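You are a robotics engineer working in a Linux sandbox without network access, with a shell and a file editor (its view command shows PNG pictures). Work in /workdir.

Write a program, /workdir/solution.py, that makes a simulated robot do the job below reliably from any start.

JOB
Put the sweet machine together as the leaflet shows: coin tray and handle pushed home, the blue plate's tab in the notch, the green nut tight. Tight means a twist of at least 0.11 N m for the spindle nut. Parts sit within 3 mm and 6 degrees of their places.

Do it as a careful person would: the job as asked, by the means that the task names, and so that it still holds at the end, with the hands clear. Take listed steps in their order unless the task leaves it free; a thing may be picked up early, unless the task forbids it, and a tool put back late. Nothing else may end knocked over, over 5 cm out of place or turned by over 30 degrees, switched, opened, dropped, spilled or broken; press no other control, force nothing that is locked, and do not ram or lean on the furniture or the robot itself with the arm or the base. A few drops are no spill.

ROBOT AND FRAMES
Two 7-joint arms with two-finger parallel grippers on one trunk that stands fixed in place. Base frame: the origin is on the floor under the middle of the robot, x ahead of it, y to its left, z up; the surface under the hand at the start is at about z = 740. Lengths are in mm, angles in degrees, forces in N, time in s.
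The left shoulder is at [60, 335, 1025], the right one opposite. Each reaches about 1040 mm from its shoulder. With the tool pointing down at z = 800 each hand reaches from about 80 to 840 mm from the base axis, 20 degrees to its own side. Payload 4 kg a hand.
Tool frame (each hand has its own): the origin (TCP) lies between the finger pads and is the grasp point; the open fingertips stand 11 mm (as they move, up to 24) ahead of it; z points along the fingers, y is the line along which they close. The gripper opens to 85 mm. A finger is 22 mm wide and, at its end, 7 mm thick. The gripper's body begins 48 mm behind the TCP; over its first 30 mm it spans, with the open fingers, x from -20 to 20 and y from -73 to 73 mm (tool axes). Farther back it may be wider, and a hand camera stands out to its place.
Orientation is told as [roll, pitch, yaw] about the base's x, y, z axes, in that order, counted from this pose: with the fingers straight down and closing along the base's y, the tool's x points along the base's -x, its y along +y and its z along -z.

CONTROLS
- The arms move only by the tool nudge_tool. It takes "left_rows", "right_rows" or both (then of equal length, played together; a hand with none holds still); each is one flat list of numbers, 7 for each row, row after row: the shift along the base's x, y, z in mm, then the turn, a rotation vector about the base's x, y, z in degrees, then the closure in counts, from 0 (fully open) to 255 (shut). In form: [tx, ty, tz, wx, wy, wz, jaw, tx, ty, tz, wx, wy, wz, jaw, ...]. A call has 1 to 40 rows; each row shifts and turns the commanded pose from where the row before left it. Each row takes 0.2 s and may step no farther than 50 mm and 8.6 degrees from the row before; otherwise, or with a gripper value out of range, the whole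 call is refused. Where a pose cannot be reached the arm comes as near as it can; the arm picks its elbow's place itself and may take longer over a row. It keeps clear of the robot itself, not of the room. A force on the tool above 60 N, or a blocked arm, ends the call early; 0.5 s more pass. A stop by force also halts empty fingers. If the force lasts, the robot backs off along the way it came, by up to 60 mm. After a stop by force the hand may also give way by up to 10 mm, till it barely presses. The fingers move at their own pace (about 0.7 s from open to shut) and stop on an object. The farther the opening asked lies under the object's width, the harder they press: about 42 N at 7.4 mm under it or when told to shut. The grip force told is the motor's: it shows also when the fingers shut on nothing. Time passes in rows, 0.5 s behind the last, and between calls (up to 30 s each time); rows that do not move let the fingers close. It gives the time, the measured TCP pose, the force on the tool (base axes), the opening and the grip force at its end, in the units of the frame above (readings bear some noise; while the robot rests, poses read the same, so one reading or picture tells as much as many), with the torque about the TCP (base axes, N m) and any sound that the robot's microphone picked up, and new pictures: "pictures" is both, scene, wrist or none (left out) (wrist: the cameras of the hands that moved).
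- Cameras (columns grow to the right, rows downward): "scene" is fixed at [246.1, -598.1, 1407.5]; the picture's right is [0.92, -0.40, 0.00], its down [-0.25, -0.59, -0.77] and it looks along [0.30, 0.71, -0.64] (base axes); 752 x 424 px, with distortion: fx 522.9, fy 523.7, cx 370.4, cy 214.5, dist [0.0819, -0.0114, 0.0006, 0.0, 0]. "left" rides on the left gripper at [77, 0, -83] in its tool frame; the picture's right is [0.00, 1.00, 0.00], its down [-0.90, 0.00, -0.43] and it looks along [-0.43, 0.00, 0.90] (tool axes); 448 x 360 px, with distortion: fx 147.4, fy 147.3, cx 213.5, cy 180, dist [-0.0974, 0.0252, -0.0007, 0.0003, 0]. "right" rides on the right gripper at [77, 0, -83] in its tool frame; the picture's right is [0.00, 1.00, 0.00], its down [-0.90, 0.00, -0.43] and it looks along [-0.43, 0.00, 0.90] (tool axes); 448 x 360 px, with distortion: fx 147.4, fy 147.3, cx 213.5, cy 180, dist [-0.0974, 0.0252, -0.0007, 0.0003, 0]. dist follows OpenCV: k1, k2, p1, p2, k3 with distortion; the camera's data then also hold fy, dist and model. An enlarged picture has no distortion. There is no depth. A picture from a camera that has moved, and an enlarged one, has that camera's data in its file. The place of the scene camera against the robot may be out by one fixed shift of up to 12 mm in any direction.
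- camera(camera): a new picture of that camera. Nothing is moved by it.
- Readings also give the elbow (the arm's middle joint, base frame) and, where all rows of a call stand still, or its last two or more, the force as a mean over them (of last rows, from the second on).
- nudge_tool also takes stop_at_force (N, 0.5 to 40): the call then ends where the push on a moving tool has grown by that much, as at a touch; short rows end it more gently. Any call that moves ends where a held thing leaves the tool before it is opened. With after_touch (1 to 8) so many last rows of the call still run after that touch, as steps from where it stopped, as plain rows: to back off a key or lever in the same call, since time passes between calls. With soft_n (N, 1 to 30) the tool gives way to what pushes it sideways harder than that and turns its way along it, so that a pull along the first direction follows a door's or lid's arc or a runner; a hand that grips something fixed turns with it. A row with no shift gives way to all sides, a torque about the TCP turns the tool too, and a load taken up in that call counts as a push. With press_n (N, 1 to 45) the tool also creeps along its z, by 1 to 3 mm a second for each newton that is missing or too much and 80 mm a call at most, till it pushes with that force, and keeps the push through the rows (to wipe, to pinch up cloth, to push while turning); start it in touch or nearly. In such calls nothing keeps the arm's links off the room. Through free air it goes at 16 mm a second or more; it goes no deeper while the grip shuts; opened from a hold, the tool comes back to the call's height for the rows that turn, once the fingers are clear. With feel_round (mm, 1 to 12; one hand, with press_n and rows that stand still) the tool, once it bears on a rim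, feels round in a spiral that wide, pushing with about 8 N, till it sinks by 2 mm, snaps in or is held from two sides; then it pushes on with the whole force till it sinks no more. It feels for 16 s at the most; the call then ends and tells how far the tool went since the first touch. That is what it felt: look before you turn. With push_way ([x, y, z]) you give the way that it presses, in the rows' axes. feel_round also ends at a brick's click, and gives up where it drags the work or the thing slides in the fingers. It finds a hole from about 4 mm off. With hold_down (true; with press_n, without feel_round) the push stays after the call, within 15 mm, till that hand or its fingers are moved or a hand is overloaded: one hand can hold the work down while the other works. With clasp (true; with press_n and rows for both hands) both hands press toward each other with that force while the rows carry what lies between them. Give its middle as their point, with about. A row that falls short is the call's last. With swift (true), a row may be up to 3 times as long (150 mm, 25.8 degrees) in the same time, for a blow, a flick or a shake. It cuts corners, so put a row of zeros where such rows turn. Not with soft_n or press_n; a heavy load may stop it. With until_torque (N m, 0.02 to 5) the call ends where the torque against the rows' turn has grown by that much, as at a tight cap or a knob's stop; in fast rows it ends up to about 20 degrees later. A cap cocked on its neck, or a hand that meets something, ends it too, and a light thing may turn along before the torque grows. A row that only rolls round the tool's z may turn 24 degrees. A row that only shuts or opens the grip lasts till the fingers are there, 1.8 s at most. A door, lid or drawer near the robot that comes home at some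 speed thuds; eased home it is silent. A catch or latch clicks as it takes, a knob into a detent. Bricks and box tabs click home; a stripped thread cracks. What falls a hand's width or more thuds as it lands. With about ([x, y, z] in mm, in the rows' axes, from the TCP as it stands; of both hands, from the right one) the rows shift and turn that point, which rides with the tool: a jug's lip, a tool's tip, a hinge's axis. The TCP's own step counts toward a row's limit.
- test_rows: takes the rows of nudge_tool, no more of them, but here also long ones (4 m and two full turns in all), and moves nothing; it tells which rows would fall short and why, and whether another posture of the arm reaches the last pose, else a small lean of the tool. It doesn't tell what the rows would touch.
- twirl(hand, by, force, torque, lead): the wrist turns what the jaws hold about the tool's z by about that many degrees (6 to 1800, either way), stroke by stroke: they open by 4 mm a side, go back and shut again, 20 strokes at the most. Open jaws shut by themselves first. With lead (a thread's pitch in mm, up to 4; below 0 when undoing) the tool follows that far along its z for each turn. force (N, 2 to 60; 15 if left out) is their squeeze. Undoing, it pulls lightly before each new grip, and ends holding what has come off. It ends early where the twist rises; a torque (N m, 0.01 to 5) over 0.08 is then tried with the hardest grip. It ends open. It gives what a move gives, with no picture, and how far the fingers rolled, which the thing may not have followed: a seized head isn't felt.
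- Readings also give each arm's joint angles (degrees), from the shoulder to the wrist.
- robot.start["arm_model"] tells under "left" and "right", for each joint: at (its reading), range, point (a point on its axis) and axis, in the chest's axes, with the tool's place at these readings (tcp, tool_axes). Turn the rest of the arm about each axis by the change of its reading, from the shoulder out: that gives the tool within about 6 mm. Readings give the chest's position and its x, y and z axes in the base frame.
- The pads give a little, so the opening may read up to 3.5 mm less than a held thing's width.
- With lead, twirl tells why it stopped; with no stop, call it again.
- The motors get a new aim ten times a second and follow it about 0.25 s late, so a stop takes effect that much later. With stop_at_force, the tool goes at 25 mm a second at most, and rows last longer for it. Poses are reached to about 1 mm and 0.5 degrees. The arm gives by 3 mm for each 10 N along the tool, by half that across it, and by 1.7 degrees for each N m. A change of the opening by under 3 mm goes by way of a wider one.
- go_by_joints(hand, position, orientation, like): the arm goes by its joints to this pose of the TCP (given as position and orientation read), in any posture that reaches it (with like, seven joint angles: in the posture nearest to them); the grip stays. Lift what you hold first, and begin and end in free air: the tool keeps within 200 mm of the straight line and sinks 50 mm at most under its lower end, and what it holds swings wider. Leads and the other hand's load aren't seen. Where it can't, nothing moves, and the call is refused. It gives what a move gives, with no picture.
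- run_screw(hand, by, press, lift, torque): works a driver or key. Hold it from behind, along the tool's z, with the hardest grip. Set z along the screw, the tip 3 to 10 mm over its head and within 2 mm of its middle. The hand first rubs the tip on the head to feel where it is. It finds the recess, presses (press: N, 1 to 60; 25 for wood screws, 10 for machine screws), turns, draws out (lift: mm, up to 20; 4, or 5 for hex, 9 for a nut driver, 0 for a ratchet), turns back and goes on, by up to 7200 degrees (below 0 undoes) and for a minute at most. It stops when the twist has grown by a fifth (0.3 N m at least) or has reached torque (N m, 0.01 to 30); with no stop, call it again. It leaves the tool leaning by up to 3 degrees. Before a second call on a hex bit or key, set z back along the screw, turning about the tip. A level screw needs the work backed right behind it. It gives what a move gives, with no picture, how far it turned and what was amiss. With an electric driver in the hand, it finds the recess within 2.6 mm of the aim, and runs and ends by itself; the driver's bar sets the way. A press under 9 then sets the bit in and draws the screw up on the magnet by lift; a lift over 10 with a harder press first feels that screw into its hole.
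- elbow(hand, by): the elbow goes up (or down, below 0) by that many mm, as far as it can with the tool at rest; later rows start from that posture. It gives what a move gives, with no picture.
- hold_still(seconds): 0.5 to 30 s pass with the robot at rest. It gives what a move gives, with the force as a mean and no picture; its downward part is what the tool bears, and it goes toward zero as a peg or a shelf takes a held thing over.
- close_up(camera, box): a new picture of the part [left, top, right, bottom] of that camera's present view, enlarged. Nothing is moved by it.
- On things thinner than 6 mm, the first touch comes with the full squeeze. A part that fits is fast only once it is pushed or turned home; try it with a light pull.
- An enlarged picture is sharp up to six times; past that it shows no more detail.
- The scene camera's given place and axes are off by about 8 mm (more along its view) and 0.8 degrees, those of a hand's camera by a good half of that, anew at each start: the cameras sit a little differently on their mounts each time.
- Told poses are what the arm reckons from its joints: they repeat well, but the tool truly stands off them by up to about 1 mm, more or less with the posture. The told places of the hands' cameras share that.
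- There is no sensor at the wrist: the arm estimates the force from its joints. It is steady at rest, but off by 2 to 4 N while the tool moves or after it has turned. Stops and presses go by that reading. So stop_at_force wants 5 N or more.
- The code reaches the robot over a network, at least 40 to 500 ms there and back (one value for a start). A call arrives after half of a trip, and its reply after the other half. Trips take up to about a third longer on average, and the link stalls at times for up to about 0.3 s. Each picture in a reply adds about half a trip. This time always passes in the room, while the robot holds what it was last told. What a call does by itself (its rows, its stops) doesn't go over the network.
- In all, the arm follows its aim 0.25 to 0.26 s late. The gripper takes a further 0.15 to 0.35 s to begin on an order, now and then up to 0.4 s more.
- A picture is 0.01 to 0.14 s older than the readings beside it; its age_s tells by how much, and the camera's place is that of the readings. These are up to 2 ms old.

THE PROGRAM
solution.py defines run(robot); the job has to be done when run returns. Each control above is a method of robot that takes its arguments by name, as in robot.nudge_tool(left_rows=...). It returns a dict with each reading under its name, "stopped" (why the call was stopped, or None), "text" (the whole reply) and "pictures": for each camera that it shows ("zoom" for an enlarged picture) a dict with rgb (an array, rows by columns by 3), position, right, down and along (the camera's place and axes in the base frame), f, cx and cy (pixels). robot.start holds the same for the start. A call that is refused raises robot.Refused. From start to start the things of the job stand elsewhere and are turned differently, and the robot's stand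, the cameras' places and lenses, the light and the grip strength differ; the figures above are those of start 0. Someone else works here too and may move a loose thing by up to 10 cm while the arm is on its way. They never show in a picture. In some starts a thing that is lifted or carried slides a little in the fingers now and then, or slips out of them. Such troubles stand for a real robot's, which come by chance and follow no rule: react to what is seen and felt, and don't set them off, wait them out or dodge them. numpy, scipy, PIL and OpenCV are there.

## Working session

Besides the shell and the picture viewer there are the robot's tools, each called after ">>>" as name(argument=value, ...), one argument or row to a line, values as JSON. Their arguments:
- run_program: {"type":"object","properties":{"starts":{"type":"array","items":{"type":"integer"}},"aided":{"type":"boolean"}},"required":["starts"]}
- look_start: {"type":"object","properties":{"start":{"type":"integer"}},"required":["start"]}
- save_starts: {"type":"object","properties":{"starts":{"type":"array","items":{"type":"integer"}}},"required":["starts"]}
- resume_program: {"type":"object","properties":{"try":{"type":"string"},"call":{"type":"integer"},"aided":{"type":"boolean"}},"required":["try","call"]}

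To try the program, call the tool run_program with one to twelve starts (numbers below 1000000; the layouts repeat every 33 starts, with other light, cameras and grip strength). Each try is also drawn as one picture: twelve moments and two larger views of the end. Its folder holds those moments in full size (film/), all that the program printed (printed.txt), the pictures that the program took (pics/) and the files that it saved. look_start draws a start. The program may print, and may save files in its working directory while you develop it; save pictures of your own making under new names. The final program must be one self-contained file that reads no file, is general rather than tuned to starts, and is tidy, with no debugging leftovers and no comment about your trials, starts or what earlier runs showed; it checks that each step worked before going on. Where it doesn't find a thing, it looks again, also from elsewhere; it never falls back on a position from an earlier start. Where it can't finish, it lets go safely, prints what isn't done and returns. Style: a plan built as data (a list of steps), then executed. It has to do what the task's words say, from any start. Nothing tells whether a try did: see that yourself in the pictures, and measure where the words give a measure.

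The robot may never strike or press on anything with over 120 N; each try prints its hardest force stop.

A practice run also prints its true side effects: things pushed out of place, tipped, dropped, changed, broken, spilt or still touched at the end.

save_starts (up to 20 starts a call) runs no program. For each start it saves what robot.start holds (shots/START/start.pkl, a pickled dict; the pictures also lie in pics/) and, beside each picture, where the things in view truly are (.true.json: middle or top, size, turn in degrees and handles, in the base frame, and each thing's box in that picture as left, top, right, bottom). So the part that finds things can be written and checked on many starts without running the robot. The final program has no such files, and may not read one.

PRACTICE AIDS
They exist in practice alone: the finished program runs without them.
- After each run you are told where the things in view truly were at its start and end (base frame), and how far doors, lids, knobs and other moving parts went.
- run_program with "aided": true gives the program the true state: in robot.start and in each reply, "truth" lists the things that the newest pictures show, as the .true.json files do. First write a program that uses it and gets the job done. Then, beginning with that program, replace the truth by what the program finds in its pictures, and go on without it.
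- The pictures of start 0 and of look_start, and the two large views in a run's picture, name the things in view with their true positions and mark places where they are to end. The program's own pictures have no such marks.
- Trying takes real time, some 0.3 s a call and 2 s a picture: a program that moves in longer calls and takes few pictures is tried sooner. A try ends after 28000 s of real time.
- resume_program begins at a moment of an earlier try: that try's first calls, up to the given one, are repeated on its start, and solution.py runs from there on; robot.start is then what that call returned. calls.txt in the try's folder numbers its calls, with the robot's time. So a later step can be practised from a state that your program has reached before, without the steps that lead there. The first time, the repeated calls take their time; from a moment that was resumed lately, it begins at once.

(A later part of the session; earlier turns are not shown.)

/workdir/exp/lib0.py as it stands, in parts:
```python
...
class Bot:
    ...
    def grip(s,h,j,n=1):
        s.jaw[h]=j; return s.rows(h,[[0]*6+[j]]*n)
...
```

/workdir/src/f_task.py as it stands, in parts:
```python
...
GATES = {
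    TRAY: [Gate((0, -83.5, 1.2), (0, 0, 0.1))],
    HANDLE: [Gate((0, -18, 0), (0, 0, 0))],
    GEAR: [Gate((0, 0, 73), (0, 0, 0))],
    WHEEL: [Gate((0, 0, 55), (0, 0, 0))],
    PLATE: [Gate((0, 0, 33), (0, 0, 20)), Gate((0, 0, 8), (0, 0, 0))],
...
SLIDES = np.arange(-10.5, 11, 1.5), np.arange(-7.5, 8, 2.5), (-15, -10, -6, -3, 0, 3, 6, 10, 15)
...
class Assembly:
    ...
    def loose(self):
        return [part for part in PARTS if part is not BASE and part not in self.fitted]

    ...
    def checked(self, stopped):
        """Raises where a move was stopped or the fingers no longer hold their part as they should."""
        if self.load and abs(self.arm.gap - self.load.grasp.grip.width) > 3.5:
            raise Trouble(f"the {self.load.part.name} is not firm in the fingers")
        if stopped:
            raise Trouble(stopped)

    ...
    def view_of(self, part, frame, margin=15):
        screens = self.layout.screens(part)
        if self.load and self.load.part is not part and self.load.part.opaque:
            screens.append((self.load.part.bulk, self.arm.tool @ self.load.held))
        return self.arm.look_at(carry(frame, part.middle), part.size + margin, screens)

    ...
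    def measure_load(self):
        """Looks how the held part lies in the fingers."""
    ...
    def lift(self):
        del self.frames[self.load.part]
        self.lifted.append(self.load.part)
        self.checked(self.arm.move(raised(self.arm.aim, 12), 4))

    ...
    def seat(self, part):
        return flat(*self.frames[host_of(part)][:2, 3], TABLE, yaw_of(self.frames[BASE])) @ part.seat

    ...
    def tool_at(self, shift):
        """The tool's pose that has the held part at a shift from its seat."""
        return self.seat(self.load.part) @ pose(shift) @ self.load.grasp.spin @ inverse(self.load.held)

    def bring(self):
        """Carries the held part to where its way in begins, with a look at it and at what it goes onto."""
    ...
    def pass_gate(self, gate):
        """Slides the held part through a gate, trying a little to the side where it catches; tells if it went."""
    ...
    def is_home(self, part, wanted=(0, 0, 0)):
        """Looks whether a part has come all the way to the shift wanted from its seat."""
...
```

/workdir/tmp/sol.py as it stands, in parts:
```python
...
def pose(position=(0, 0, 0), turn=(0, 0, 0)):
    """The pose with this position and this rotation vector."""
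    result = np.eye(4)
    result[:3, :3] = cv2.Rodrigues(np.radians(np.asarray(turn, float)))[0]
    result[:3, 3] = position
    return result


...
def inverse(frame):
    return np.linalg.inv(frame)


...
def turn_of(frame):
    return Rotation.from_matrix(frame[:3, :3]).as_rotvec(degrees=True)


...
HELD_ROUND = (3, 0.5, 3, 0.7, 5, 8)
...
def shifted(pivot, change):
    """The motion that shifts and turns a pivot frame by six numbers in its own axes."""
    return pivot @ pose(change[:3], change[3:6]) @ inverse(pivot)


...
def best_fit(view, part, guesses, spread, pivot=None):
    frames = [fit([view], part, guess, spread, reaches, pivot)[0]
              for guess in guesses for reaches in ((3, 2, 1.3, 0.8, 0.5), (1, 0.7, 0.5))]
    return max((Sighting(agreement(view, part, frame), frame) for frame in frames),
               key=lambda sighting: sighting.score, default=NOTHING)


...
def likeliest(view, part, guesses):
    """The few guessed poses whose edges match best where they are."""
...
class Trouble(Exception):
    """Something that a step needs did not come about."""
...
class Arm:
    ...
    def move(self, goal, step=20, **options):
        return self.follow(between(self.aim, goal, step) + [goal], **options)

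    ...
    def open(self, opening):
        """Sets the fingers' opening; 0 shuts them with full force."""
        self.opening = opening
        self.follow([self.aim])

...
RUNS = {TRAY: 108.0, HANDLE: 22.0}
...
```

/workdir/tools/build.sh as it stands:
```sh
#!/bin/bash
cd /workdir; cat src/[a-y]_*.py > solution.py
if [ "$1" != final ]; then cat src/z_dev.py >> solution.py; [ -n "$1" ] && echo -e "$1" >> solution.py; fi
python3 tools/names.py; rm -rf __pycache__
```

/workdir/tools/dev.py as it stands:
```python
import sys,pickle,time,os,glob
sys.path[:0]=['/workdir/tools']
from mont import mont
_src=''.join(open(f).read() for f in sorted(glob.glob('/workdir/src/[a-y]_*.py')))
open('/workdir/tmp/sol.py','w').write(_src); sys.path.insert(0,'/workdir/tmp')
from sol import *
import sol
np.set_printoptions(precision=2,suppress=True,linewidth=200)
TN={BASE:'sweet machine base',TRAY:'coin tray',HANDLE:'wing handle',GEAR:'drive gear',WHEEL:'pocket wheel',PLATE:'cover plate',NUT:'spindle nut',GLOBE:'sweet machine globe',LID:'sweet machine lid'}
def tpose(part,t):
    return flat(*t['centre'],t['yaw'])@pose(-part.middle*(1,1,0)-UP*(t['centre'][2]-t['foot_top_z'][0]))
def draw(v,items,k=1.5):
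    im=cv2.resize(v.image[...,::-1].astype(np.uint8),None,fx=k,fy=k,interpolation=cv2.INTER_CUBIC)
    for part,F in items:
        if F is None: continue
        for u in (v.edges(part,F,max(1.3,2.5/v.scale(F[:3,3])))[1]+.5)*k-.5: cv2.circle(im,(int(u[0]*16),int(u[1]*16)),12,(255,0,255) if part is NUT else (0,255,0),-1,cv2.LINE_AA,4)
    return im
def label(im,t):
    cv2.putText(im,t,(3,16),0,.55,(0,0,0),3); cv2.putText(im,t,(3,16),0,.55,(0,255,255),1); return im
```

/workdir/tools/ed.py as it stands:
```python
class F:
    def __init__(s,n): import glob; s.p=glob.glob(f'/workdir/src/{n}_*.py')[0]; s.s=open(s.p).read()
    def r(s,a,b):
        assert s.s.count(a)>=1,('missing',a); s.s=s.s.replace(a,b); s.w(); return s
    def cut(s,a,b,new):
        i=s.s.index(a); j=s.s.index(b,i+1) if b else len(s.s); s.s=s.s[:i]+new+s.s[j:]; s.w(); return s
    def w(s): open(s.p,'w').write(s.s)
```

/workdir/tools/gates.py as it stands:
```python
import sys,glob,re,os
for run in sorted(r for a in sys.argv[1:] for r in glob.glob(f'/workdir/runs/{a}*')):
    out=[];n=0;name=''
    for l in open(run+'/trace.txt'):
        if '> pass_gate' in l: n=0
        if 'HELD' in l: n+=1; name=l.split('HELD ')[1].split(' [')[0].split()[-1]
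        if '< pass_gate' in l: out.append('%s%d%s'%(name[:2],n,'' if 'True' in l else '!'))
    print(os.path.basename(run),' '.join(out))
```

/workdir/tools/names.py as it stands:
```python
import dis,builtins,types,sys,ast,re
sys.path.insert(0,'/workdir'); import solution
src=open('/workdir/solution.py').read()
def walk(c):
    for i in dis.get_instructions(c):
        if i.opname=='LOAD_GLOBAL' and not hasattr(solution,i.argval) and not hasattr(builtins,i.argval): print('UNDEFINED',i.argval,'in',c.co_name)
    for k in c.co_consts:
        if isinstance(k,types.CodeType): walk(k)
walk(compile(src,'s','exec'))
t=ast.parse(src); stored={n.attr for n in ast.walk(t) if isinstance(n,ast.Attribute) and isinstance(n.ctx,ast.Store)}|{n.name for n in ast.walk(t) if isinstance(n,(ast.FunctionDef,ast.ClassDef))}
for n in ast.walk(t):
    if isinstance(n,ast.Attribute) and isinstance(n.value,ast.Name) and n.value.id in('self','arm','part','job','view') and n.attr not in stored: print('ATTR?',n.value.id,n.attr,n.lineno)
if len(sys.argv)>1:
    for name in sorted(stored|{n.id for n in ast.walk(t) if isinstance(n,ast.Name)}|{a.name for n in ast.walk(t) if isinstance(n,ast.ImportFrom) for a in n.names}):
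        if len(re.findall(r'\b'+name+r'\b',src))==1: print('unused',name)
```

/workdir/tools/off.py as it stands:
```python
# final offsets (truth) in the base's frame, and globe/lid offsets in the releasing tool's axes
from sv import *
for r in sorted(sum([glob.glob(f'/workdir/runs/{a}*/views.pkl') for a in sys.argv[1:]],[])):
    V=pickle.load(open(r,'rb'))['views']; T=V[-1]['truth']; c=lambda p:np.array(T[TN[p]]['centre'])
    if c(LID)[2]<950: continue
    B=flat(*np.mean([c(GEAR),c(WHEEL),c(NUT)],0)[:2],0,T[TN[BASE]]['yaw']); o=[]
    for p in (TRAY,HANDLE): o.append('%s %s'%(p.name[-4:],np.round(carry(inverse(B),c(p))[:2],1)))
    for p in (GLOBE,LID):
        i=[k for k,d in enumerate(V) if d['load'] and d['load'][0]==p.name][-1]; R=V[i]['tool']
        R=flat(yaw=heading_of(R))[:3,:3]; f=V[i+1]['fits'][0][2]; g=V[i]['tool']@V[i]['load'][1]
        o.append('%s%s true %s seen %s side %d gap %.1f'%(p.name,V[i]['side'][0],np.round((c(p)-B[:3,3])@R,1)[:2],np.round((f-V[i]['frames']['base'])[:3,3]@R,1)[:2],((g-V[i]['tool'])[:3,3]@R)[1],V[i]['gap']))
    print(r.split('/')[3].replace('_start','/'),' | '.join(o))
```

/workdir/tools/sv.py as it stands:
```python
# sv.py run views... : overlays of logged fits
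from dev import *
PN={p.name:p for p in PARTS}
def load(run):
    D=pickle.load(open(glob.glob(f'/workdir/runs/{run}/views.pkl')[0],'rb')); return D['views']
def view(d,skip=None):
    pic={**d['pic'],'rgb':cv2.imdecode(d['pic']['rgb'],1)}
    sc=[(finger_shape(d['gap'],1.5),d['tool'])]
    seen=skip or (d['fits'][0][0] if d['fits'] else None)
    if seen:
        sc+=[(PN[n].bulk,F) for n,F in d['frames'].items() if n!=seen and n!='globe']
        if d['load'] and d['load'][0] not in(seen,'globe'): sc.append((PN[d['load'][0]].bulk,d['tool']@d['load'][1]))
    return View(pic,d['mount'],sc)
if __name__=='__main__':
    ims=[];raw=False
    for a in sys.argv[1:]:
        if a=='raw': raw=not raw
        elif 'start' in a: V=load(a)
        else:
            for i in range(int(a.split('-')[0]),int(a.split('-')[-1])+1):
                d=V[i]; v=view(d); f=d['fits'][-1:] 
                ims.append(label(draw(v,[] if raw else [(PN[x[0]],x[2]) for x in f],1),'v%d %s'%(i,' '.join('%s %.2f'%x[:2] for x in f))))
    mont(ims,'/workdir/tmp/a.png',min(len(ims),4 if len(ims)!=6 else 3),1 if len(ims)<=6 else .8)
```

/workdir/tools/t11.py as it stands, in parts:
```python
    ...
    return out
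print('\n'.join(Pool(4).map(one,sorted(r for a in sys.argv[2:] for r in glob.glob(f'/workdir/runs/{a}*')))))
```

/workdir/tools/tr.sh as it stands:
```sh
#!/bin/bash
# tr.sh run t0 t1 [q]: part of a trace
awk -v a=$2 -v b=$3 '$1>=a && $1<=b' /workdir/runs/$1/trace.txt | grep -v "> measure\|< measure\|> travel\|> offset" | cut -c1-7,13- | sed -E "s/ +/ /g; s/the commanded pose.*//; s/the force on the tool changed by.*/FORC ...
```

```bash
cd /workdir; python3 tools/off.py 043; python3 tools/gates.py 043; grep -E "VERIFY|FIT.*tray|HELD coin" runs/043_start42/trace.txt | cut -c1-7,18-150 | sed -E 's/ +/ /g' | head -40
```

```text
043/34 tray [  0.7 -32.6] | ndle [ -0.1 -80.3] | globel true [ 0.3 -0.2] seen [0.2 0.3] side 56 gap 5.1 | lidl true [ 0.2 -0.3] seen [ 0.4 -0.2] side 0 gap 25.7
043/35 tray [  0.4 -32.4] | ndle [ -0.5 -80.2] | globel true [ 1.  -0.6] seen [ 0.9 -0.7] side 56 gap 4.8 | lidl true [-0.  -1.2] seen [-0.2 -1.3] side 0 gap 25.6
043/36 tray [ -1.1 -32. ] | ndle [ -0.2 -80.3] | glober true [-0.1  0.7] seen [-0.   1.2] side -56 gap 5.2 | lidr true [-1.7 -0.2] seen [-1.4 -0.3] side 0 gap 25.2
043/42 tray [  0.7 -35.1] | ndle [  0.7 -80.2] | globel true [ 0.1 -1.2] seen [-0.1 -0.7] side 55 gap 4.3 | lidl true [-1.   0.2] seen [-0.9  0.5] side 0 gap 24.4
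043/46 tray [  2.  -32.1] | ndle [  0.5 -80.1] | globel true [-0.3  0.2] seen [ 0.1 -0.2] side 55 gap 4.8 | lidr true [0.2 0.3] seen [1.4 0. ] side 0 gap 25.5
043/48 tray [  0.8 -32.1] | ndle [ -0.6 -80.2] | globel true [0. 0.] seen [-0.2  0. ] side 57 gap 5.1 | lidr true [ 1.  -0.1] seen [ 0.9 -0.9] side 0 gap 25.5
043_start34 tr1 ha1 ge1 wh1 pl1 pl1 nu1 gl1 li1
043_start35 tr1 ha1 ge1 wh1 pl1 pl1 nu1 gl1 li1
043_start36 tr1 ha1 ge1 wh1 pl1 pl1 nu1 gl1 li1
043_start42 tr13 ha1 ge1 wh1 pl1 pl1 nu1 gl1 li1
043_start46 tr1 ha1 ge1 wh1 pl1 pl1 nu1 gl1 li1
043_start48 tr1 ha1 ge1 wh1 pl1 pl1 nu1 gl1 li1
 12.7 FIT v4 coin tray 0.93 [477.9 30.1 738.1] y-22.2 l0.0 n3 TRUE d[-0.2 4.0] y-23 l0 z740
 12.7 FIT v4 coin tray 0.95 [478.2 28.0 745.7] y-22.5 l0.0 n3 TRUE d[0.2 1.8] y-23 l0 z740
 12.7 FIT v4 coin tray 0.95 [478.3 27.9 745.9] y-22.5 l0.0 n3 TRUE d[0.2 1.7] y-23 l0 z740
 110.6 FIT v28 coin tray 1.07 [478.6 29.3 739.8] y-22.9 l0.0 n3 TRUE d[0.5 3.1] y-23 l0 z740
 171.5 FIT v39 coin tray 1.05 [476.2 25.9 739.9] y-23.1 l0.0 n3 TRUE d[-1.9 -0.3] y-23 l0 z740
 184.2 FIT v41 coin tray 0.88 [475.8 105.9 797.1] y-94.4 l0.1 n1 TRUE d[-3.4 1.9] y-94 l4 z791
 184.2 FIT v41 coin tray 0.88 [475.8 105.9 797.1] y-94.4 l0.1 n5 TRUE d[-3.4 1.9] y-94 l4 z791
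 184.2 HELD coin tray [-0.07 -0.68 0.15] [-0.1 -0.0 0.1]
 191.1 FIT v42 coin tray 0.67 [514.6 105.6 746.3] y-95.6 l0.3 n1 TRUE d[-2.6 1.6] y-95 l4 z740
 191.1 FIT v42 coin tray 0.77 [516.4 105.5 746.3] y-94.9 l0.3 n5 TRUE d[-0.8 1.5] y-95 l4 z740
 191.1 HELD coin tray [1.00 -1.11 0.99] [0.3 -0.0 -0.4]
 200.1 FIT v43 coin tray 0.71 [513.2 105.7 746.4] y-95.8 l0.2 n1 TRUE d[-1.0 1.7] y-96 l4 z740
 200.1 FIT v43 coin tray 0.73 [511.4 105.9 746.4] y-96.5 l0.2 n5 TRUE d[-2.8 1.9] y-96 l4 z740
 200.1 HELD coin tray [-0.38 -0.74 -0.09] [-0.1 -0.0 0.2]
 205.6 FIT v44 coin tray 0.71 [513.1 105.9 746.1] y-95.7 l0.3 n1 TRUE d[-3.1 1.9] y-96 l4 z740
 205.6 FIT v44 coin tray 0.71 [510.9 106.1 746.1] y-95.5 l0.3 n5 TRUE d[-5.3 2.1] y-96 l4 z740
 205.6 HELD coin tray [-2.14 -0.86 -1.47] [0.0 -0.0 -0.0]
 212.9 FIT v45 coin tray 0.69 [513.4 107.4 747.4] y-95.6 l0.3 n1 TRUE d[-4.8 2.4] y-95 l4 z741
 212.9 FIT v45 coin tray 0.85 [517.1 107.0 747.4] y-95.0 l0.3 n5 TRUE d[-1.1 2.0] y-95 l4 z741
 212.9 HELD coin tray [0.68 -0.81 0.73] [0.3 -0.0 -0.4]
 220.4 FIT v46 coin tray 0.70 [514.3 105.4 747.2] y-95.4 l0.2 n1 TRUE d[-0.9 2.4] y-96 l4 z741
 220.4 FIT v46 coin tray 0.70 [514.3 105.4 747.2] y-95.4 l0.2 n5 TRUE d[-0.9 2.4] y-96 l4 z741
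 220.4 HELD coin tray [0.96 -1.17 0.95] [0.5 -0.0 -0.6]
 226.0 FIT v47 coin tray 0.74 [513.4 105.8 746.6] y-95.9 l0.2 n1 TRUE d[-0.8 1.8] y-96 l4 z740
 226.0 FIT v47 coin tray 0.74 [509.5 106.2 746.6] y-96.1 l0.2 n5 TRUE d[-4.7 2.2] y-96 l4 z740
 226.0 HELD coin tray [-2.00 -0.92 -1.36] [0.3 -0.0 -0.4]
 231.7 FIT v48 coin tray 0.78 [514.5 105.8 744.2] y-95.6 l0.2 n1 TRUE d[-3.7 1.8] y-96 l3 z740
 231.7 FIT v48 coin tray 0.78 [516.8 105.6 744.2] y-95.5 l0.2 n5 TRUE d[-1.4 1.6] y-96 l3 z740
 231.7 HELD coin tray [0.83 -0.77 0.85] [0.2 -0.0 -0.3]
 237.4 FIT v49 coin tray 0.79 [513.9 105.6 748.2] y-95.8 l0.2 n1 TRUE d[-1.3 1.6] y-96 l3 z744
 237.4 FIT v49 coin tray 0.83 [511.4 105.8 748.2] y-95.7 l0.2 n5 TRUE d[-3.8 1.8] y-96 l3 z744
 237.4 HELD coin tray [-1.10 -0.80 -0.66] [0.2 -0.0 -0.3]
 243.0 FIT v50 coin tray 0.78 [513.1 104.9 745.6] y-95.7 l0.2 n1 TRUE d[-4.1 1.9] y-96 l3 z741
 243.0 FIT v50 coin tray 0.81 [515.2 104.7 745.6] y-95.6 l0.2 n5 TRUE d[-2.0 1.7] y-96 l3 z741
 243.0 HELD coin tray [0.57 -0.91 0.65] [0.3 -0.0 -0.3]
 248.9 FIT v51 coin tray 0.77 [514.3 105.7 747.8] y-95.8 l0.2 n1 TRUE d[-1.9 1.7] y-96 l3 z743
 248.9 FIT v51 coin tray 0.79 [512.3 105.9 747.8] y-95.9 l0.2 n5 TRUE d[-3.9 1.9] y-96 l3 z743
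 248.9 HELD coin tray [-0.66 -0.54 -0.31] [0.1 -0.0 -0.2]
 254.5 FIT v52 coin tray 0.78 [513.3 106.6 745.6] y-95.8 l0.2 n1 TRUE d[-2.9 2.6] y-96 l3 z741
 254.5 FIT v52 coin tray 0.80 [515.1 106.4 745.6] y-95.6 l0.2 n5 TRUE d[-1.1 2.4] y-96 l3 z741
```

```bash
cd /workdir; tools/tr.sh 043_start42 172 201 | head -30; echo ...; tools/tr.sh 043_start42 265 300 | head -30; cd tools; python3 sv.py 043_start42 41 45 54 56 raw 41 45 043_start46 $(grep "HELD coin" -B1 ../runs/043_start46/trace.txt | grep -o "FIT v[0-9]*" | cut -c6- | head -2)
```

```text
 175.2 101 . n r 12 [-10.3 -21.5 -29.9] -> [445.9 -45.5 792.3] [-0.3 37.9 -113.1] e [0.3 0.4 -0.7] F [-1 -1 2] Tz 0.28 g 32 0 
 177.4 102 . n r 8 [7.4 17.7 -24.6] {saf14} -> [454.1 -28.1 767.8] [-0.2 37.9 -113.1] e [0.8 -0.3 0.1] F [0 -1 0] Tz 0.04 g 32 0 
 178.8 103 . n r 1 [0 0 0] -> [454.1 -28.2 767.9] [-0.2 38 -113.1] e [0.8 -0.4 0.2] F [-0 -1 -0] Tz 0 g 9.9 25 
 178.8 103 > lift
 180.5 104 . n r 5 [0 0 12] -> [454.8 -28.6 780] [-0.2 37.9 -113.1] e [1.5 -0.8 0.3] F [1 0 -2] Tz 0.1 g 9.9 25 
 180.5 104 > bring
 184.2 106 . n r 14 [-36.1 138 44.7] -> [417.5 109.6 825] [0.1 38.1 175.8] e [0.3 -0.6 0.5] F [2 -1 -2] Tz 0.06 g 9.9 25 
 184.2 107 FIT v40 base 1.09 [628 94.6 739.1] y-95.7 l0 n3 TRUE d[-2 0.5] y-94 l0 z740
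 184.2 108 FIT v41 coin tray 0.88 [475.8 105.9 797.1] y-94.4 l0.1 n1 TRUE d[-3.4 1.9] y-94 l4 z791
 184.2 108 FIT v41 coin tray 0.88 [475.8 105.9 797.1] y-94.4 l0.1 n5 TRUE d[-3.4 1.9] y-94 l4 z791
 184.2 108 HELD coin tray [-0.07 -0.68 0.15] [-0.1 -0 0.1]
 187.8 109 . n r 4 [13.7 3.1 -38] -> [432.4 112.4 785.7] [0.3 38 174.9] e [1.5 -1 -0.8] F [1 -1 0] Tz 0.14 g 9.9 25 
 189.2 110 . n r 4 [0 0 -12] -> [432.3 113 774.1] [0.3 38.1 174.9] e [1.4 -0.4 -0.4] F [0 0 -0] Tz -0.08 g 9.9 25 
 189.2 110 > pass_gate ((0,-83.50,1.20),(0,0,0.10))
 191.1 111 . n r 6 [24.4 -2.4 0] -> [456.8 110.1 774.2] [0.3 38.1 174.8] e [1.5 -0.8 -0.3] F [-0 -1 -1] Tz 0.11 g 9.9 25 
 191.1 112 FIT v42 coin tray 0.67 [514.6 105.6 746.3] y-95.6 l0.3 n1 TRUE d[-2.6 1.6] y-95 l4 z740
 191.1 112 FIT v42 coin tray 0.77 [516.4 105.5 746.3] y-94.9 l0.3 n5 TRUE d[-0.8 1.5] y-95 l4 z740
 191.1 112 HELD coin tray [1.00 -1.11 0.99] [0.3 -0 -0.4]
 193.8 113 . n r 6 [-1.3 0.4 0] -> [455.1 110.6 774.2] [0.2 38 173.8] e [1.2 -0.7 -0.3] F [0 0 -1] Tz -0.13 g 9.9 25 
 195.6 114 . n r 6 [-1.2 0.7 0.3] -> [454.6 111.6 775.1] [0.2 38 173.8] e [0.7 0.3 0.6] F [0 -1 -1] Tz 0.08 g 9.9 25 
 197.2 115 . n r 5 [-0.7 -0.3 -0.6] -> [453.9 111 774.3] [0.2 38 173.8] e [-0 -0.3 -0.2] F [-0 -1 -1] Tz 0.05 g 9.9 25 
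 198.9 116 . n r 5 [6.5 -0.3 0.1] -> [457.3 111.4 774.4] [0.3 37.9 174] e [-3.1 0.7 0] F [-4 -1 0] Tz 0.07 g 9.9 25 
 200.1 117 . n r 3 [-6.5 0.6 0.1] -> [453.7 111.6 774.4] [0.2 38 173.8] e [-0.2 0.3 -0.1] F [2 -1 -2] Tz 0.02 g 9.9 24 
 200.1 118 FIT v43 coin tray 0.71 [513.2 105.7 746.4] y-95.8 l0.2 n1 TRUE d[-1 1.7] y-96 l4 z740
 200.1 118 FIT v43 coin tray 0.73 [511.4 105.9 746.4] y-96.5 l0.2 n5 TRUE d[-2.8 1.9] y-96 l4 z740
 200.1 118 HELD coin tray [-0.38 -0.74 -0.09] [-0.1 -0 0.2]
...
 266.2 163 . n r 6 [-0.3 0.9 -3.7] -> [454.1 111.4 772.1] [-0.2 38.2 173.8] e [0.3 -0.2 0.3] F [1 -1 -1] Tz 0.13 g 9.9 25 
 267.8 164 . n r 5 [6.2 -0.4 -0.4] -> [457.7 111.5 772.1] [-0.1 38.1 173.9] e [-2.6 0.5 0.4] F [-3 -1 0] Tz -0.12 g 9.9 25 
 269 165 . n r 3 [-6.5 0.6 0.1] -> [454.2 111.2 772.2] [-0.2 38.1 173.8] e [0.4 -0.4 0.4] F [2 -1 0] Tz -0.08 g 9.9 25 
 269 166 FIT v54 coin tray 0.79 [513.4 105.8 744.3] y-95.8 l0.2 n1 TRUE d[-1.8 1.8] y-96 l3 z740
 269 166 FIT v54 coin tray 0.84 [511.1 106 744.3] y-95.7 l0.2 n5 TRUE d[-4.1 2] y-96 l3 z740
 269 166 HELD coin tray [-1.11 -0.76 -0.66] [0.2 -0 -0.3]
 271.8 167 . n r 6 [2.8 -0.4 5.4] -> [456.6 111.4 777.1] [-0.2 38.1 173.8] e [-0.1 0.2 -0.1] F [0 -1 -2] Tz 0 g 9.9 25 
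 273.4 168 . n r 5 [6.5 -0.9 -0] -> [463.7 110.5 777] [-0.2 38.1 173.8] e [0.6 -0 -0.1] F [1 0 -1] Tz -0.12 g 9.9 25 
 278.2 169 . n r 21 [78.1 -7.7 -1] {saf12} -> [534.6 103.7 774.6] [-0.1 38 174.3] e [-6.6 0.9 -1.5] F [-10 -1 3] Tz 0.15 g 9.9 24 
 278.2 169 < pass_gate True
 278.2 169 > let_go
 279.4 170 . n r 2 [-6.6 0.9 -1.5] -> [534.6 103.3 773.3] [-0.1 38.3 173.8] e [0 -0.4 -1.3] F [1 -2 2] Tz 0.25 g 9.9 24 
 279.4 170 > draw_back 32
 280.8 171 . n r 1 [0 0 0] -> [534.4 103.4 773.3] [-0.1 38.3 173.8] e [-0.2 -0.3 -1.3] F [2 -2 -0] Tz 0.24 g 32 0 
 282.8 172 . n r 7 [-33.7 3.5 43.3] -> [500.8 106.8 816.7] [0.1 38 174] e [-0.1 -0.4 -1.2] F [1 -2 -1] Tz 0.14 g 32 0 
 282.8 172 > verify coin tray (0,0,0.10)
 282.8 172 > is_home coin tray (0,0,0.10)
 282.8 172 > face coin tray
 282.8 172 > unwind
 285.7 173 . n r 11 [0 0 252.1] -> [500.7 107.1 1069] [0 37.9 174.1] e [-0.2 -0.1 -1] F [1 -2 -1] Tz 0.13 g 84.8 0 
 292.6 174 . g r 0 [0 0 0] {'hand': 'right'} -> [649.7 -335.3 1124.3] [-0.3 49.9 179.7] e [148.8 -442.5 54.3] F [1 -1 0] Tz 0.15 g 84.8 0 
 297.8 176 . n r 22 [-190.9 446.7 -280.2] -> [459.3 112.2 845] [0 30 174.5] e [0.5 0.8 0.9] F [-0 0 -0] Tz -0.01 g 84.8 0 
 297.8 177 FIT v55 base 1.14 [628.2 95 739.1] y-95.4 l0 n3 TRUE d[-1.7 0.8] y-95 l0 z740
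 297.8 177 > seating coin tray [596.8 98 745.4] y-95.4 l0.0
 297.8 178 FIT v56 coin tray 0.88 [594.6 98 745.4] y-95.2 l0.4 n1 TRUE d[-0.6 1] y-95 l0 z745
 297.8 178 < seating True
 297.8 178 VERIFY coin tray [0.2 -2.2 0] [-0.4 -0 0.3] 2.4
 297.8 178 < is_home True
 297.8 178 > make_room
 297.8 178 > best_stand (lid,globe,pocket wheel,cover plate,drive gear,spindle nut,wing handle)
```

View /workdir/tmp/a.png

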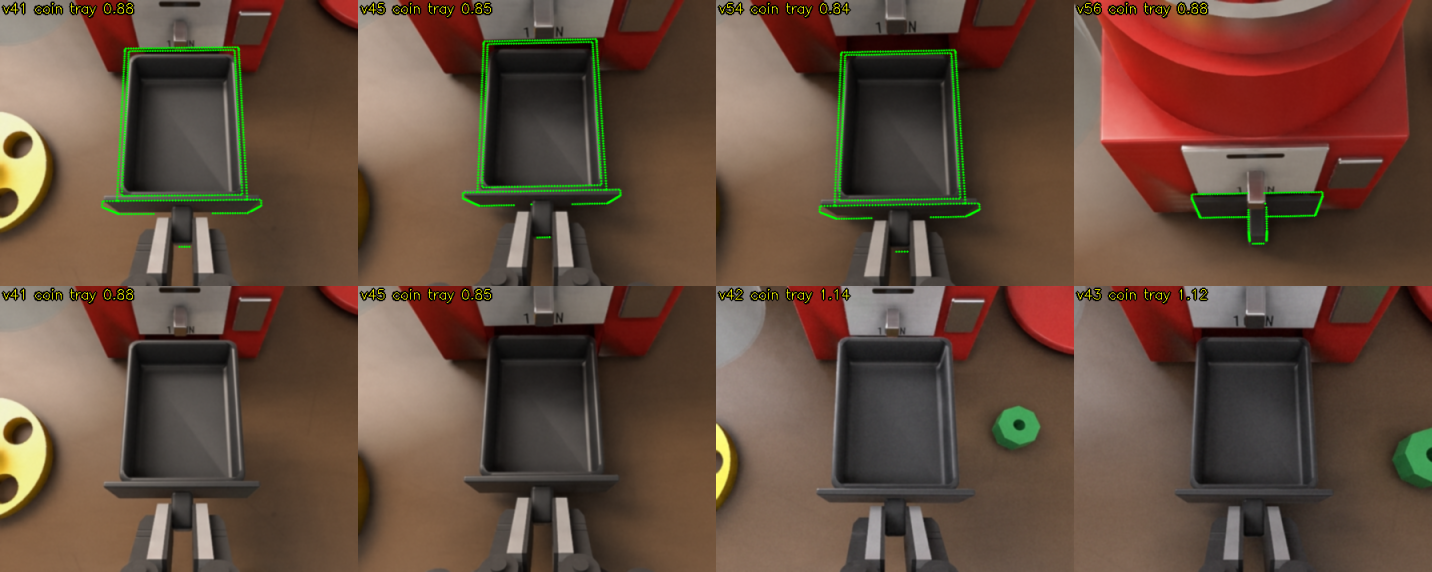

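```bash
cd /workdir; for p in "coin tray" "wing handle" "drive gear" "pocket wheel" "cover plate" "spindle nut" globe lid; do echo -n "$p: "; grep -h "VERIFY $p" runs/03[025]*/trace.txt runs/043*/trace.txt | awk '{print $NF}' | sort -n | tr '\n' ' ' | awk '{print $1, $(int(NF/2)), "...", $(NF-4),$(NF-3),$(NF-2),$(NF-1),$NF}'; done; cd tools; cat > t9.py <<'EOF'
from sv import *
from multiprocessing import Pool
def one(run):
    V=load(os.path.basename(run)); k=0; out=os.path.basename(run)[1:].replace('_start','/')
    for i,d in enumerate(V):
        if d['load'] and d['fits'] and d['load'][0]==d['fits'][0][0] and sys.argv[1] in d['load'][0]:
            k+=1
            if k>3: break
            p=PN[d['load'][0]]; v=view(d); before=d['tool']@inverse(d['load'][2])
            g=[g for g in p.grips if np.allclose(g.tool,d['load'][2])]
            if not g: continue
            if k==1: h0=inverse(d['tool'])@d['fits'][0][3]
            b0=d['tool']@h0; piv=b0@g[0].pivot
            def show(s): r=inverse(piv)@s.frame@g[0].pivot; return '%.2f[%.1f %.1f p%.1f]'%(s.score,r[0,3],r[2,3],turn_of(r)[1])
            gs=[shifted(piv,(x,0,0,0,pt,0))@b0 for x in SLIDES[0] for pt in SLIDES[2]]
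            b=best_fit(v,p,[b0]+likeliest(v,p,gs),(3,.5,float(sys.argv[2]),.02,float(sys.argv[3]),1),piv)
            t=d['truth'].get(TN[p]); 
            out+=' | %s T%.1f'%(show(b),t['tilt'])
    return out
print('\n'.join(Pool(4).map(one,sorted(r for a in sys.argv[4:] for r in glob.glob(f'/workdir/runs/{a}*')))))
EOF
python3 t9.py tray .02 5 030 032 035 043
```

```text
coin tray: -0.2 0.3 ... 1.2 1.6 1.8 2.4 2.5
wing handle: -0.1 0.9 ... 1.3 1.4 1.4 1.6 1.6
drive gear: -2.0 0.1 ... 0.9 0.9 1.2 1.2 2.8
pocket wheel: -1.9 0.3 ... 0.8 0.8 0.9 1.2 1.8
cover plate: -6.7 -1.8 ... 0.3 0.4 1.5 1.7 1.9
spindle nut: -0.8 1.1 ... 1.7 1.7 1.7 2.1 2.2
globe: -2.5 -0.8 ... 0.5 0.7 0.7 0.9 1.2
lid: -1.4 0.2 ... 0.7 0.8 0.8 0.9 1.0
30/10 | 1.33[0.1 -0.0 p0.6] T0.0 | 1.20[0.3 0.0 p-0.3] T0.0
30/11 | 1.26[0.3 0.0 p1.6] T2.0 | 1.17[0.2 0.0 p1.9] T2.0
30/12 | 1.20[0.2 -0.0 p-0.2] T0.0 | 1.11[0.1 0.0 p0.4] T0.0
30/14 | 1.31[-0.3 -0.0 p1.3] T0.0 | 1.25[-0.6 -0.0 p1.3] T0.0
30/16 | 1.23[2.8 -0.0 p0.3] T0.0 | 1.15[2.9 -0.0 p0.6] T0.0
30/17 | 1.32[0.9 -0.0 p0.4] T0.0 | 1.24[1.1 -0.0 p0.1] T0.0
32/11 | 1.23[0.6 0.0 p-0.2] T0.0 | 1.16[0.1 0.0 p0.2] T0.0
32/18 | 1.20[2.9 0.0 p-0.4] T0.0 | 1.20[2.1 0.0 p-0.3] T0.0
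32/19 | 1.37[-0.3 0.0 p0.2] T0.0 | 1.33[-0.8 -0.1 p0.7] T0.0
32/2 | 1.26[-0.3 -0.0 p0.3] T0.0 | 1.17[-0.2 0.0 p0.5] T0.0
32/3 | 1.26[-0.2 -0.0 p0.1] T0.0 | 1.12[-0.2 -0.0 p0.1] T0.0
32/4 | 1.21[-1.5 0.0 p3.2] T3.0 | 1.15[-1.8 -0.0 p2.7] T3.0 | 1.21[-1.7 0.0 p2.5] T3.0
35/33 | 1.22[-0.2 -0.0 p1.2] T0.0 | 1.18[-0.4 -0.0 p1.6] T0.0
35/34 | 1.22[-0.1 -0.0 p0.7] T0.0 | 1.19[0.2 0.0 p0.7] T0.0
35/38 | 1.33[0.4 0.0 p-0.1] T0.0 | 1.29[0.4 0.0 p-0.8] T0.0
35/39 | 1.23[1.5 -0.0 p0.2] T0.0 | 1.18[1.4 0.0 p-0.4] T0.0
35/40 | 1.17[0.9 0.0 p1.7] T0.0 | 1.10[0.9 0.0 p1.8] T0.0
35/41 | 1.30[0.5 0.0 p-0.3] T0.0 | 1.19[0.2 0.0 p-0.3] T0.0
43/34 | 1.17[0.1 0.0 p-0.7] T0.0 | 1.22[0.1 0.0 p-0.8] T0.0
43/35 | 1.28[-0.7 -0.1 p1.0] T0.0 | 1.22[-0.6 -0.1 p1.0] T0.0
43/36 | 1.28[-0.1 0.0 p1.6] T0.0 | 1.19[-0.6 0.0 p0.7] T0.0
43/42 | 1.20[0.8 -0.0 p4.4] T4.0 | 1.07[0.3 -0.0 p4.4] T4.0 | 1.10[0.6 0.0 p3.2] T4.0
43/46 | 1.24[-0.3 -0.0 p1.7] T0.0 | 1.13[-0.5 -0.0 p1.8] T0.0
43/48 | 1.28[-0.2 -0.0 p1.5] T0.0 | 1.22[-0.4 -0.0 p1.8] T0.0
```

```bash
cd /workdir/tools && cat > /tmp/e.py <<'EOF'
from ed import F
F('f').cut('    def measure_load','    def calibrate','''    def measure_load(self):
        """Looks how the held part lies in the fingers; one that goes in from the front has to hang level."""
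        part, tool = self.load.part, self.arm.tool
        before = tool @ self.load.held
        view, pivot = self.view_of(part, before, 8), before @ self.load.grasp.grip.pivot

        def best_of(spread, sinks=(0,), tips=(0,)):
            guesses = [shifted(pivot, (x, 0, z, 0, tip, 0)) @ before for x, z, tip in product(SLIDES, sinks, tips)]
            return best_fit(view, part, [before] + likeliest(view, part, guesses), spread, pivot)

        if part in RUNS:
            found, needed = best_of(HELD_LEVEL), max(0.65, best_of(HELD_TIPPED, tips=TIPS).score - 0.2)
        else:
            found, needed = best_fit(view, part, [before], HELD_ANYHOW, pivot), 0.5
            if found.score < 0.9:
                found = best_of(HELD_ANYHOW, SINKS, TIPS)
        if found.score < needed:
            raise Trouble(f"the {part.name} does not lie in the fingers as it should")
        self.load = self.load._replace(held=inverse(tool) @ found.frame)

''').cut('SLIDES = ','\nSTATIONS','''SLIDES, SINKS, TIPS = np.arange(-10.5, 11, 1.5), np.arange(-7.5, 8, 2.5), (-15, -10, -6, -3, 0, 3, 6, 10, 15)
''').cut('''        if part in self.fitted:
            self.fitted.remove''','''            self.arm.move(self.tool_at(entry_of''','''        started = part in self.fitted
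        if started:
            self.fitted.remove(part)
            del self.frames[part]
        else:
            self.lift()
            self.bring()
        home = started and part in RUNS and self.push(self.tool_at((0, 0, 0)), self.seat(part)[:3, 1]) < 2.2
        if not home and not all(self.pass_gate(gate) for gate in GATES[part]):
''').r('''and fits it again if it has come loose."""''','''and pushes it again unless it is well home."""''').r(
'if part in self.fitted and self.is_home(part):','if part in self.fitted and self.is_home(part, leeway=1.7):').cut(
'''            if (arm.aim - arm.tool)[:3, 3] @ way < 1.6:''','''            self.checked(arm.move(pose(aside) @ start, 4))''',
'''            entered = (arm.aim - arm.tool)[:3, 3] @ way < 1.6
            if entered and self.push(pose(aside) @ goal, way) < (5.5 if self.load.part in RUNS else 2.2):
                return True
''').r('''    def seating(''','''    def push(self, goal, way):
        """Pushes the held part gently along a way, a little past a tool pose; gives how far it stayed short."""
        self.arm.move(pose(1.5 * way) @ goal, 4, stop_at_force=12)
        self.checked(None)
        return (goal - self.arm.tool)[:3, 3] @ way

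    def seating(''').r('def is_home(self, part, wanted=(0, 0, 0)):','def is_home(self, part, wanted=(0, 0, 0), leeway=2.9):').r('short < 2.9','short < leeway')
F('c').r('''HELD_FLAT = (3, 0.5, 0.02, 0.02, 0.02, 1)
HELD_ROUND''','''HELD_LEVEL = (3, 0.5, 0.02, 0.02, 0.02, 1)
HELD_TIPPED = (3, 0.5, 0.02, 0.02, 5, 1)
HELD_ANYHOW''')
EOF
PYTHONPATH=.:$PYTHONPATH python3 /tmp/e.py; ./build.sh
python3 - <<'EOF'
s=open('t9.py').read()
a=s.index("            gs=["); b=s.index("    return out")
s=s[:a]+'''            bo=lambda sp,tips:best_fit(v,p,[b0]+likeliest(v,p,[shifted(piv,(x,0,0,0,pt,0))@b0 for x in SLIDES for pt in tips]),sp,piv)
            a=bo(HELD_LEVEL,[0]); b=bo(HELD_TIPPED,TIPS); t=d['truth'].get(TN[p]); 
            out+=' %.2f%s'%(b.score-a.score,'(T%d)'%t['tilt'] if t['tilt'] else '')
'''+s[b:].replace("'\\n'.join","'; '.join")
open('t9.py','w').write(s)
EOF
python3 t9.py tray .02 5 030 032 035 043; echo; python3 t9.py handle .02 5 030 032 035 043
```

```text
30/10 0.03 -0.09; 30/11 0.16(T2) 0.15(T2); 30/12 -0.01 -0.04; 30/14 0.08 0.02; 30/16 -0.02 -0.03; 30/17 -0.01 -0.01; 32/11 -0.00 0.00; 32/18 -0.02 0.01; 32/19 -0.00 0.13; 32/2 -0.03 0.03; 32/3 0.03 0.00; 32/4 0.26(T3) 0.25(T3) 0.28(T3); 35/33 0.01 0.08; 35/34 0.02 0.01; 35/38 0.01 0.04; 35/39 0.00 -0.00; 35/40 -0.05 -0.07; 35/41 0.02 -0.06; 43/34 0.00 0.02; 43/35 -0.01 0.01; 43/36 0.03 0.03; 43/42 0.31(T4) 0.30(T4) 0.37(T4); 43/46 0.10 0.01; 43/48 0.08 0.06

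30/10 0.00 0.12; 30/11 -0.00 0.00; 30/12 -0.03 -0.01; 30/14 0.02 0.00; 30/16 -0.01 0.00; 30/17 0.01 0.03; 32/11 0.04 0.04; 32/18 -0.00 -0.00; 32/19 0.08 0.04; 32/2 0.00 0.00; 32/3 0.00 -0.00; 32/4 -0.01 -0.02; 35/33 0.19(T3) 0.06(T3) 0.09(T3); 35/34 0.05 0.05 0.01; 35/38 0.01 0.09; 35/39 0.01 -0.01; 35/40 -0.01(T1) 0.01; 35/41 0.10 0.01; 43/34 -0.01 0.10; 43/35 -0.00 -0.00; 43/36 -0.02 0.06; 43/42 0.02 0.05; 43/46 0.01 -0.01; 43/48 -0.03 -0.01
```

```bash
cd /workdir; grep -B4 -E "VERIFY (drive gear.* (2.8|-2.0)|cover plate.* -[3-9]\..|spindle nut.* 2\..)$" runs/03[025]*/trace.txt runs/043*/trace.txt | grep -E "FIT|VERIFY" | sed -E 's/runs.//; s/.trace.txt.//; s/ +/ /g' | cut -c1-150
```

```text
030_start14 348.8 311 239 FIT v79 spindle nut 1.21 [699.5 80.3 879.3] y14.6 l1.0 n1 TRUE d[0.5 -0.7] y-165 l0 z878
030_start14 348.8 311 239 VERIFY spindle nut [0.0 -0.0 1.8] [1.1 -0.1 89.8] 2.1
030_start16 399.6 345 236 FIT v76 drive gear 1.19 [664.9 46.6 812.6] y-12.0 l0.7 n1 TRUE d[0.1 0.6] y-47 l0 z815
030_start16 399.6 345 236 VERIFY drive gear [-0.1 0.3 -2.4] [-0.6 0.4 88.8] -2.0
030_start16 477.6 401 288 FIT v89 cover plate 1.09 [664.3 46.0 852.8] y-101.4 l5.5 n1 TRUE d[-0.5 0.2] y-101 l7 z849
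030_start16 477.6 401 288 VERIFY cover plate [0.1 -0.1 -2.2] [-5.1 -2.0 -0.4] -6.7
030_start16 668.3 600 371 FIT v102 cover plate 0.61 [664.6 46.2 847.7] y106.3 l0.9 n1 TRUE d[-36.4 -1.1] y-104 l2 z853
030_start16 668.3 600 371 FIT v102 cover plate 0.83 [664.6 46.3 853.2] y-105.4 l2.4 n1 TRUE d[-0.4 -0.7] y-104 l2 z853
030_start16 668.3 600 371 FIT v102 cover plate 0.78 [664.6 46.2 853.8] y-103.4 l2.4 n1 TRUE d[-0.2 -0.1] y-104 l2 z853
030_start16 668.3 600 371 VERIFY cover plate [-0.1 -0.0 -1.8] [-2.3 -0.3 -4.5] -3.9
030_start17 248.6 217 171 FIT v57 drive gear 1.25 [713.6 116.8 816.9] y-25.7 l1.7 n1 TRUE d[0.8 -0.3] y14 l0 z815
030_start17 248.6 217 171 VERIFY drive gear [0.3 -0.0 1.9] [1.3 1.3 60.2] 2.8
030_start17 326.4 284 225 FIT v70 cover plate 0.88 [713.3 116.8 855.5] y-87.1 l4.8 n1 TRUE d[0.9 -0.2] y-86 l7 z850
030_start17 326.4 284 225 VERIFY cover plate [0.0 -0.4 0.5] [-4.8 0.6 -1.2] -3.9
032_start3 590.6 499 352 FIT v119 cover plate 1.03 [688.0 -71.9 855.1] y-96.7 l5.3 n1 TRUE d[-0.5 -0.0] y-97 l6 z849
032_start3 590.6 499 352 VERIFY cover plate [-0.1 -0.0 0.1] [-4.7 2.4 0.4] -3.9
032_start4 567.2 464 357 FIT v94 cover plate 1.05 [671.5 60.0 853.9] y-117.6 l2.6 n1 TRUE d[-0.9 -0.7] y-118 l4 z851
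032_start4 567.2 464 357 VERIFY cover plate [-0.3 -0.1 -1.1] [-2.3 1.3 -1.2] -3.1
035_start33 450.4 434 291 FIT v87 cover plate 1.03 [616.4 -19.4 855.0] y-96.5 l3.4 n1 TRUE d[-1.0 -0.5] y-97 l4 z852
035_start33 450.4 434 291 VERIFY cover plate [-0.0 -0.1 -0.0] [-3.4 0.1 1.2] -3.2
035_start39 440.8 454 269 FIT v80 spindle nut 1.11 [548.2 -44.3 879.5] y-2.1 l0.8 n1 TRUE d[0.2 -1.3] y177 l0 z878
035_start39 440.8 454 269 VERIFY spindle nut [-0.0 0.0 2.0] [-0.8 0.1 44.7] 2.2
043_start46 406.8 320 255 FIT v74 cover plate 1.08 [678.3 45.7 855.3] y-86.5 l3.8 n1 TRUE d[-2.0 -1.2] y-86 l5 z851
043_start46 406.8 320 255 VERIFY cover plate [-0.2 -0.1 0.3] [-3.8 0.5 0.1] -3.1
```

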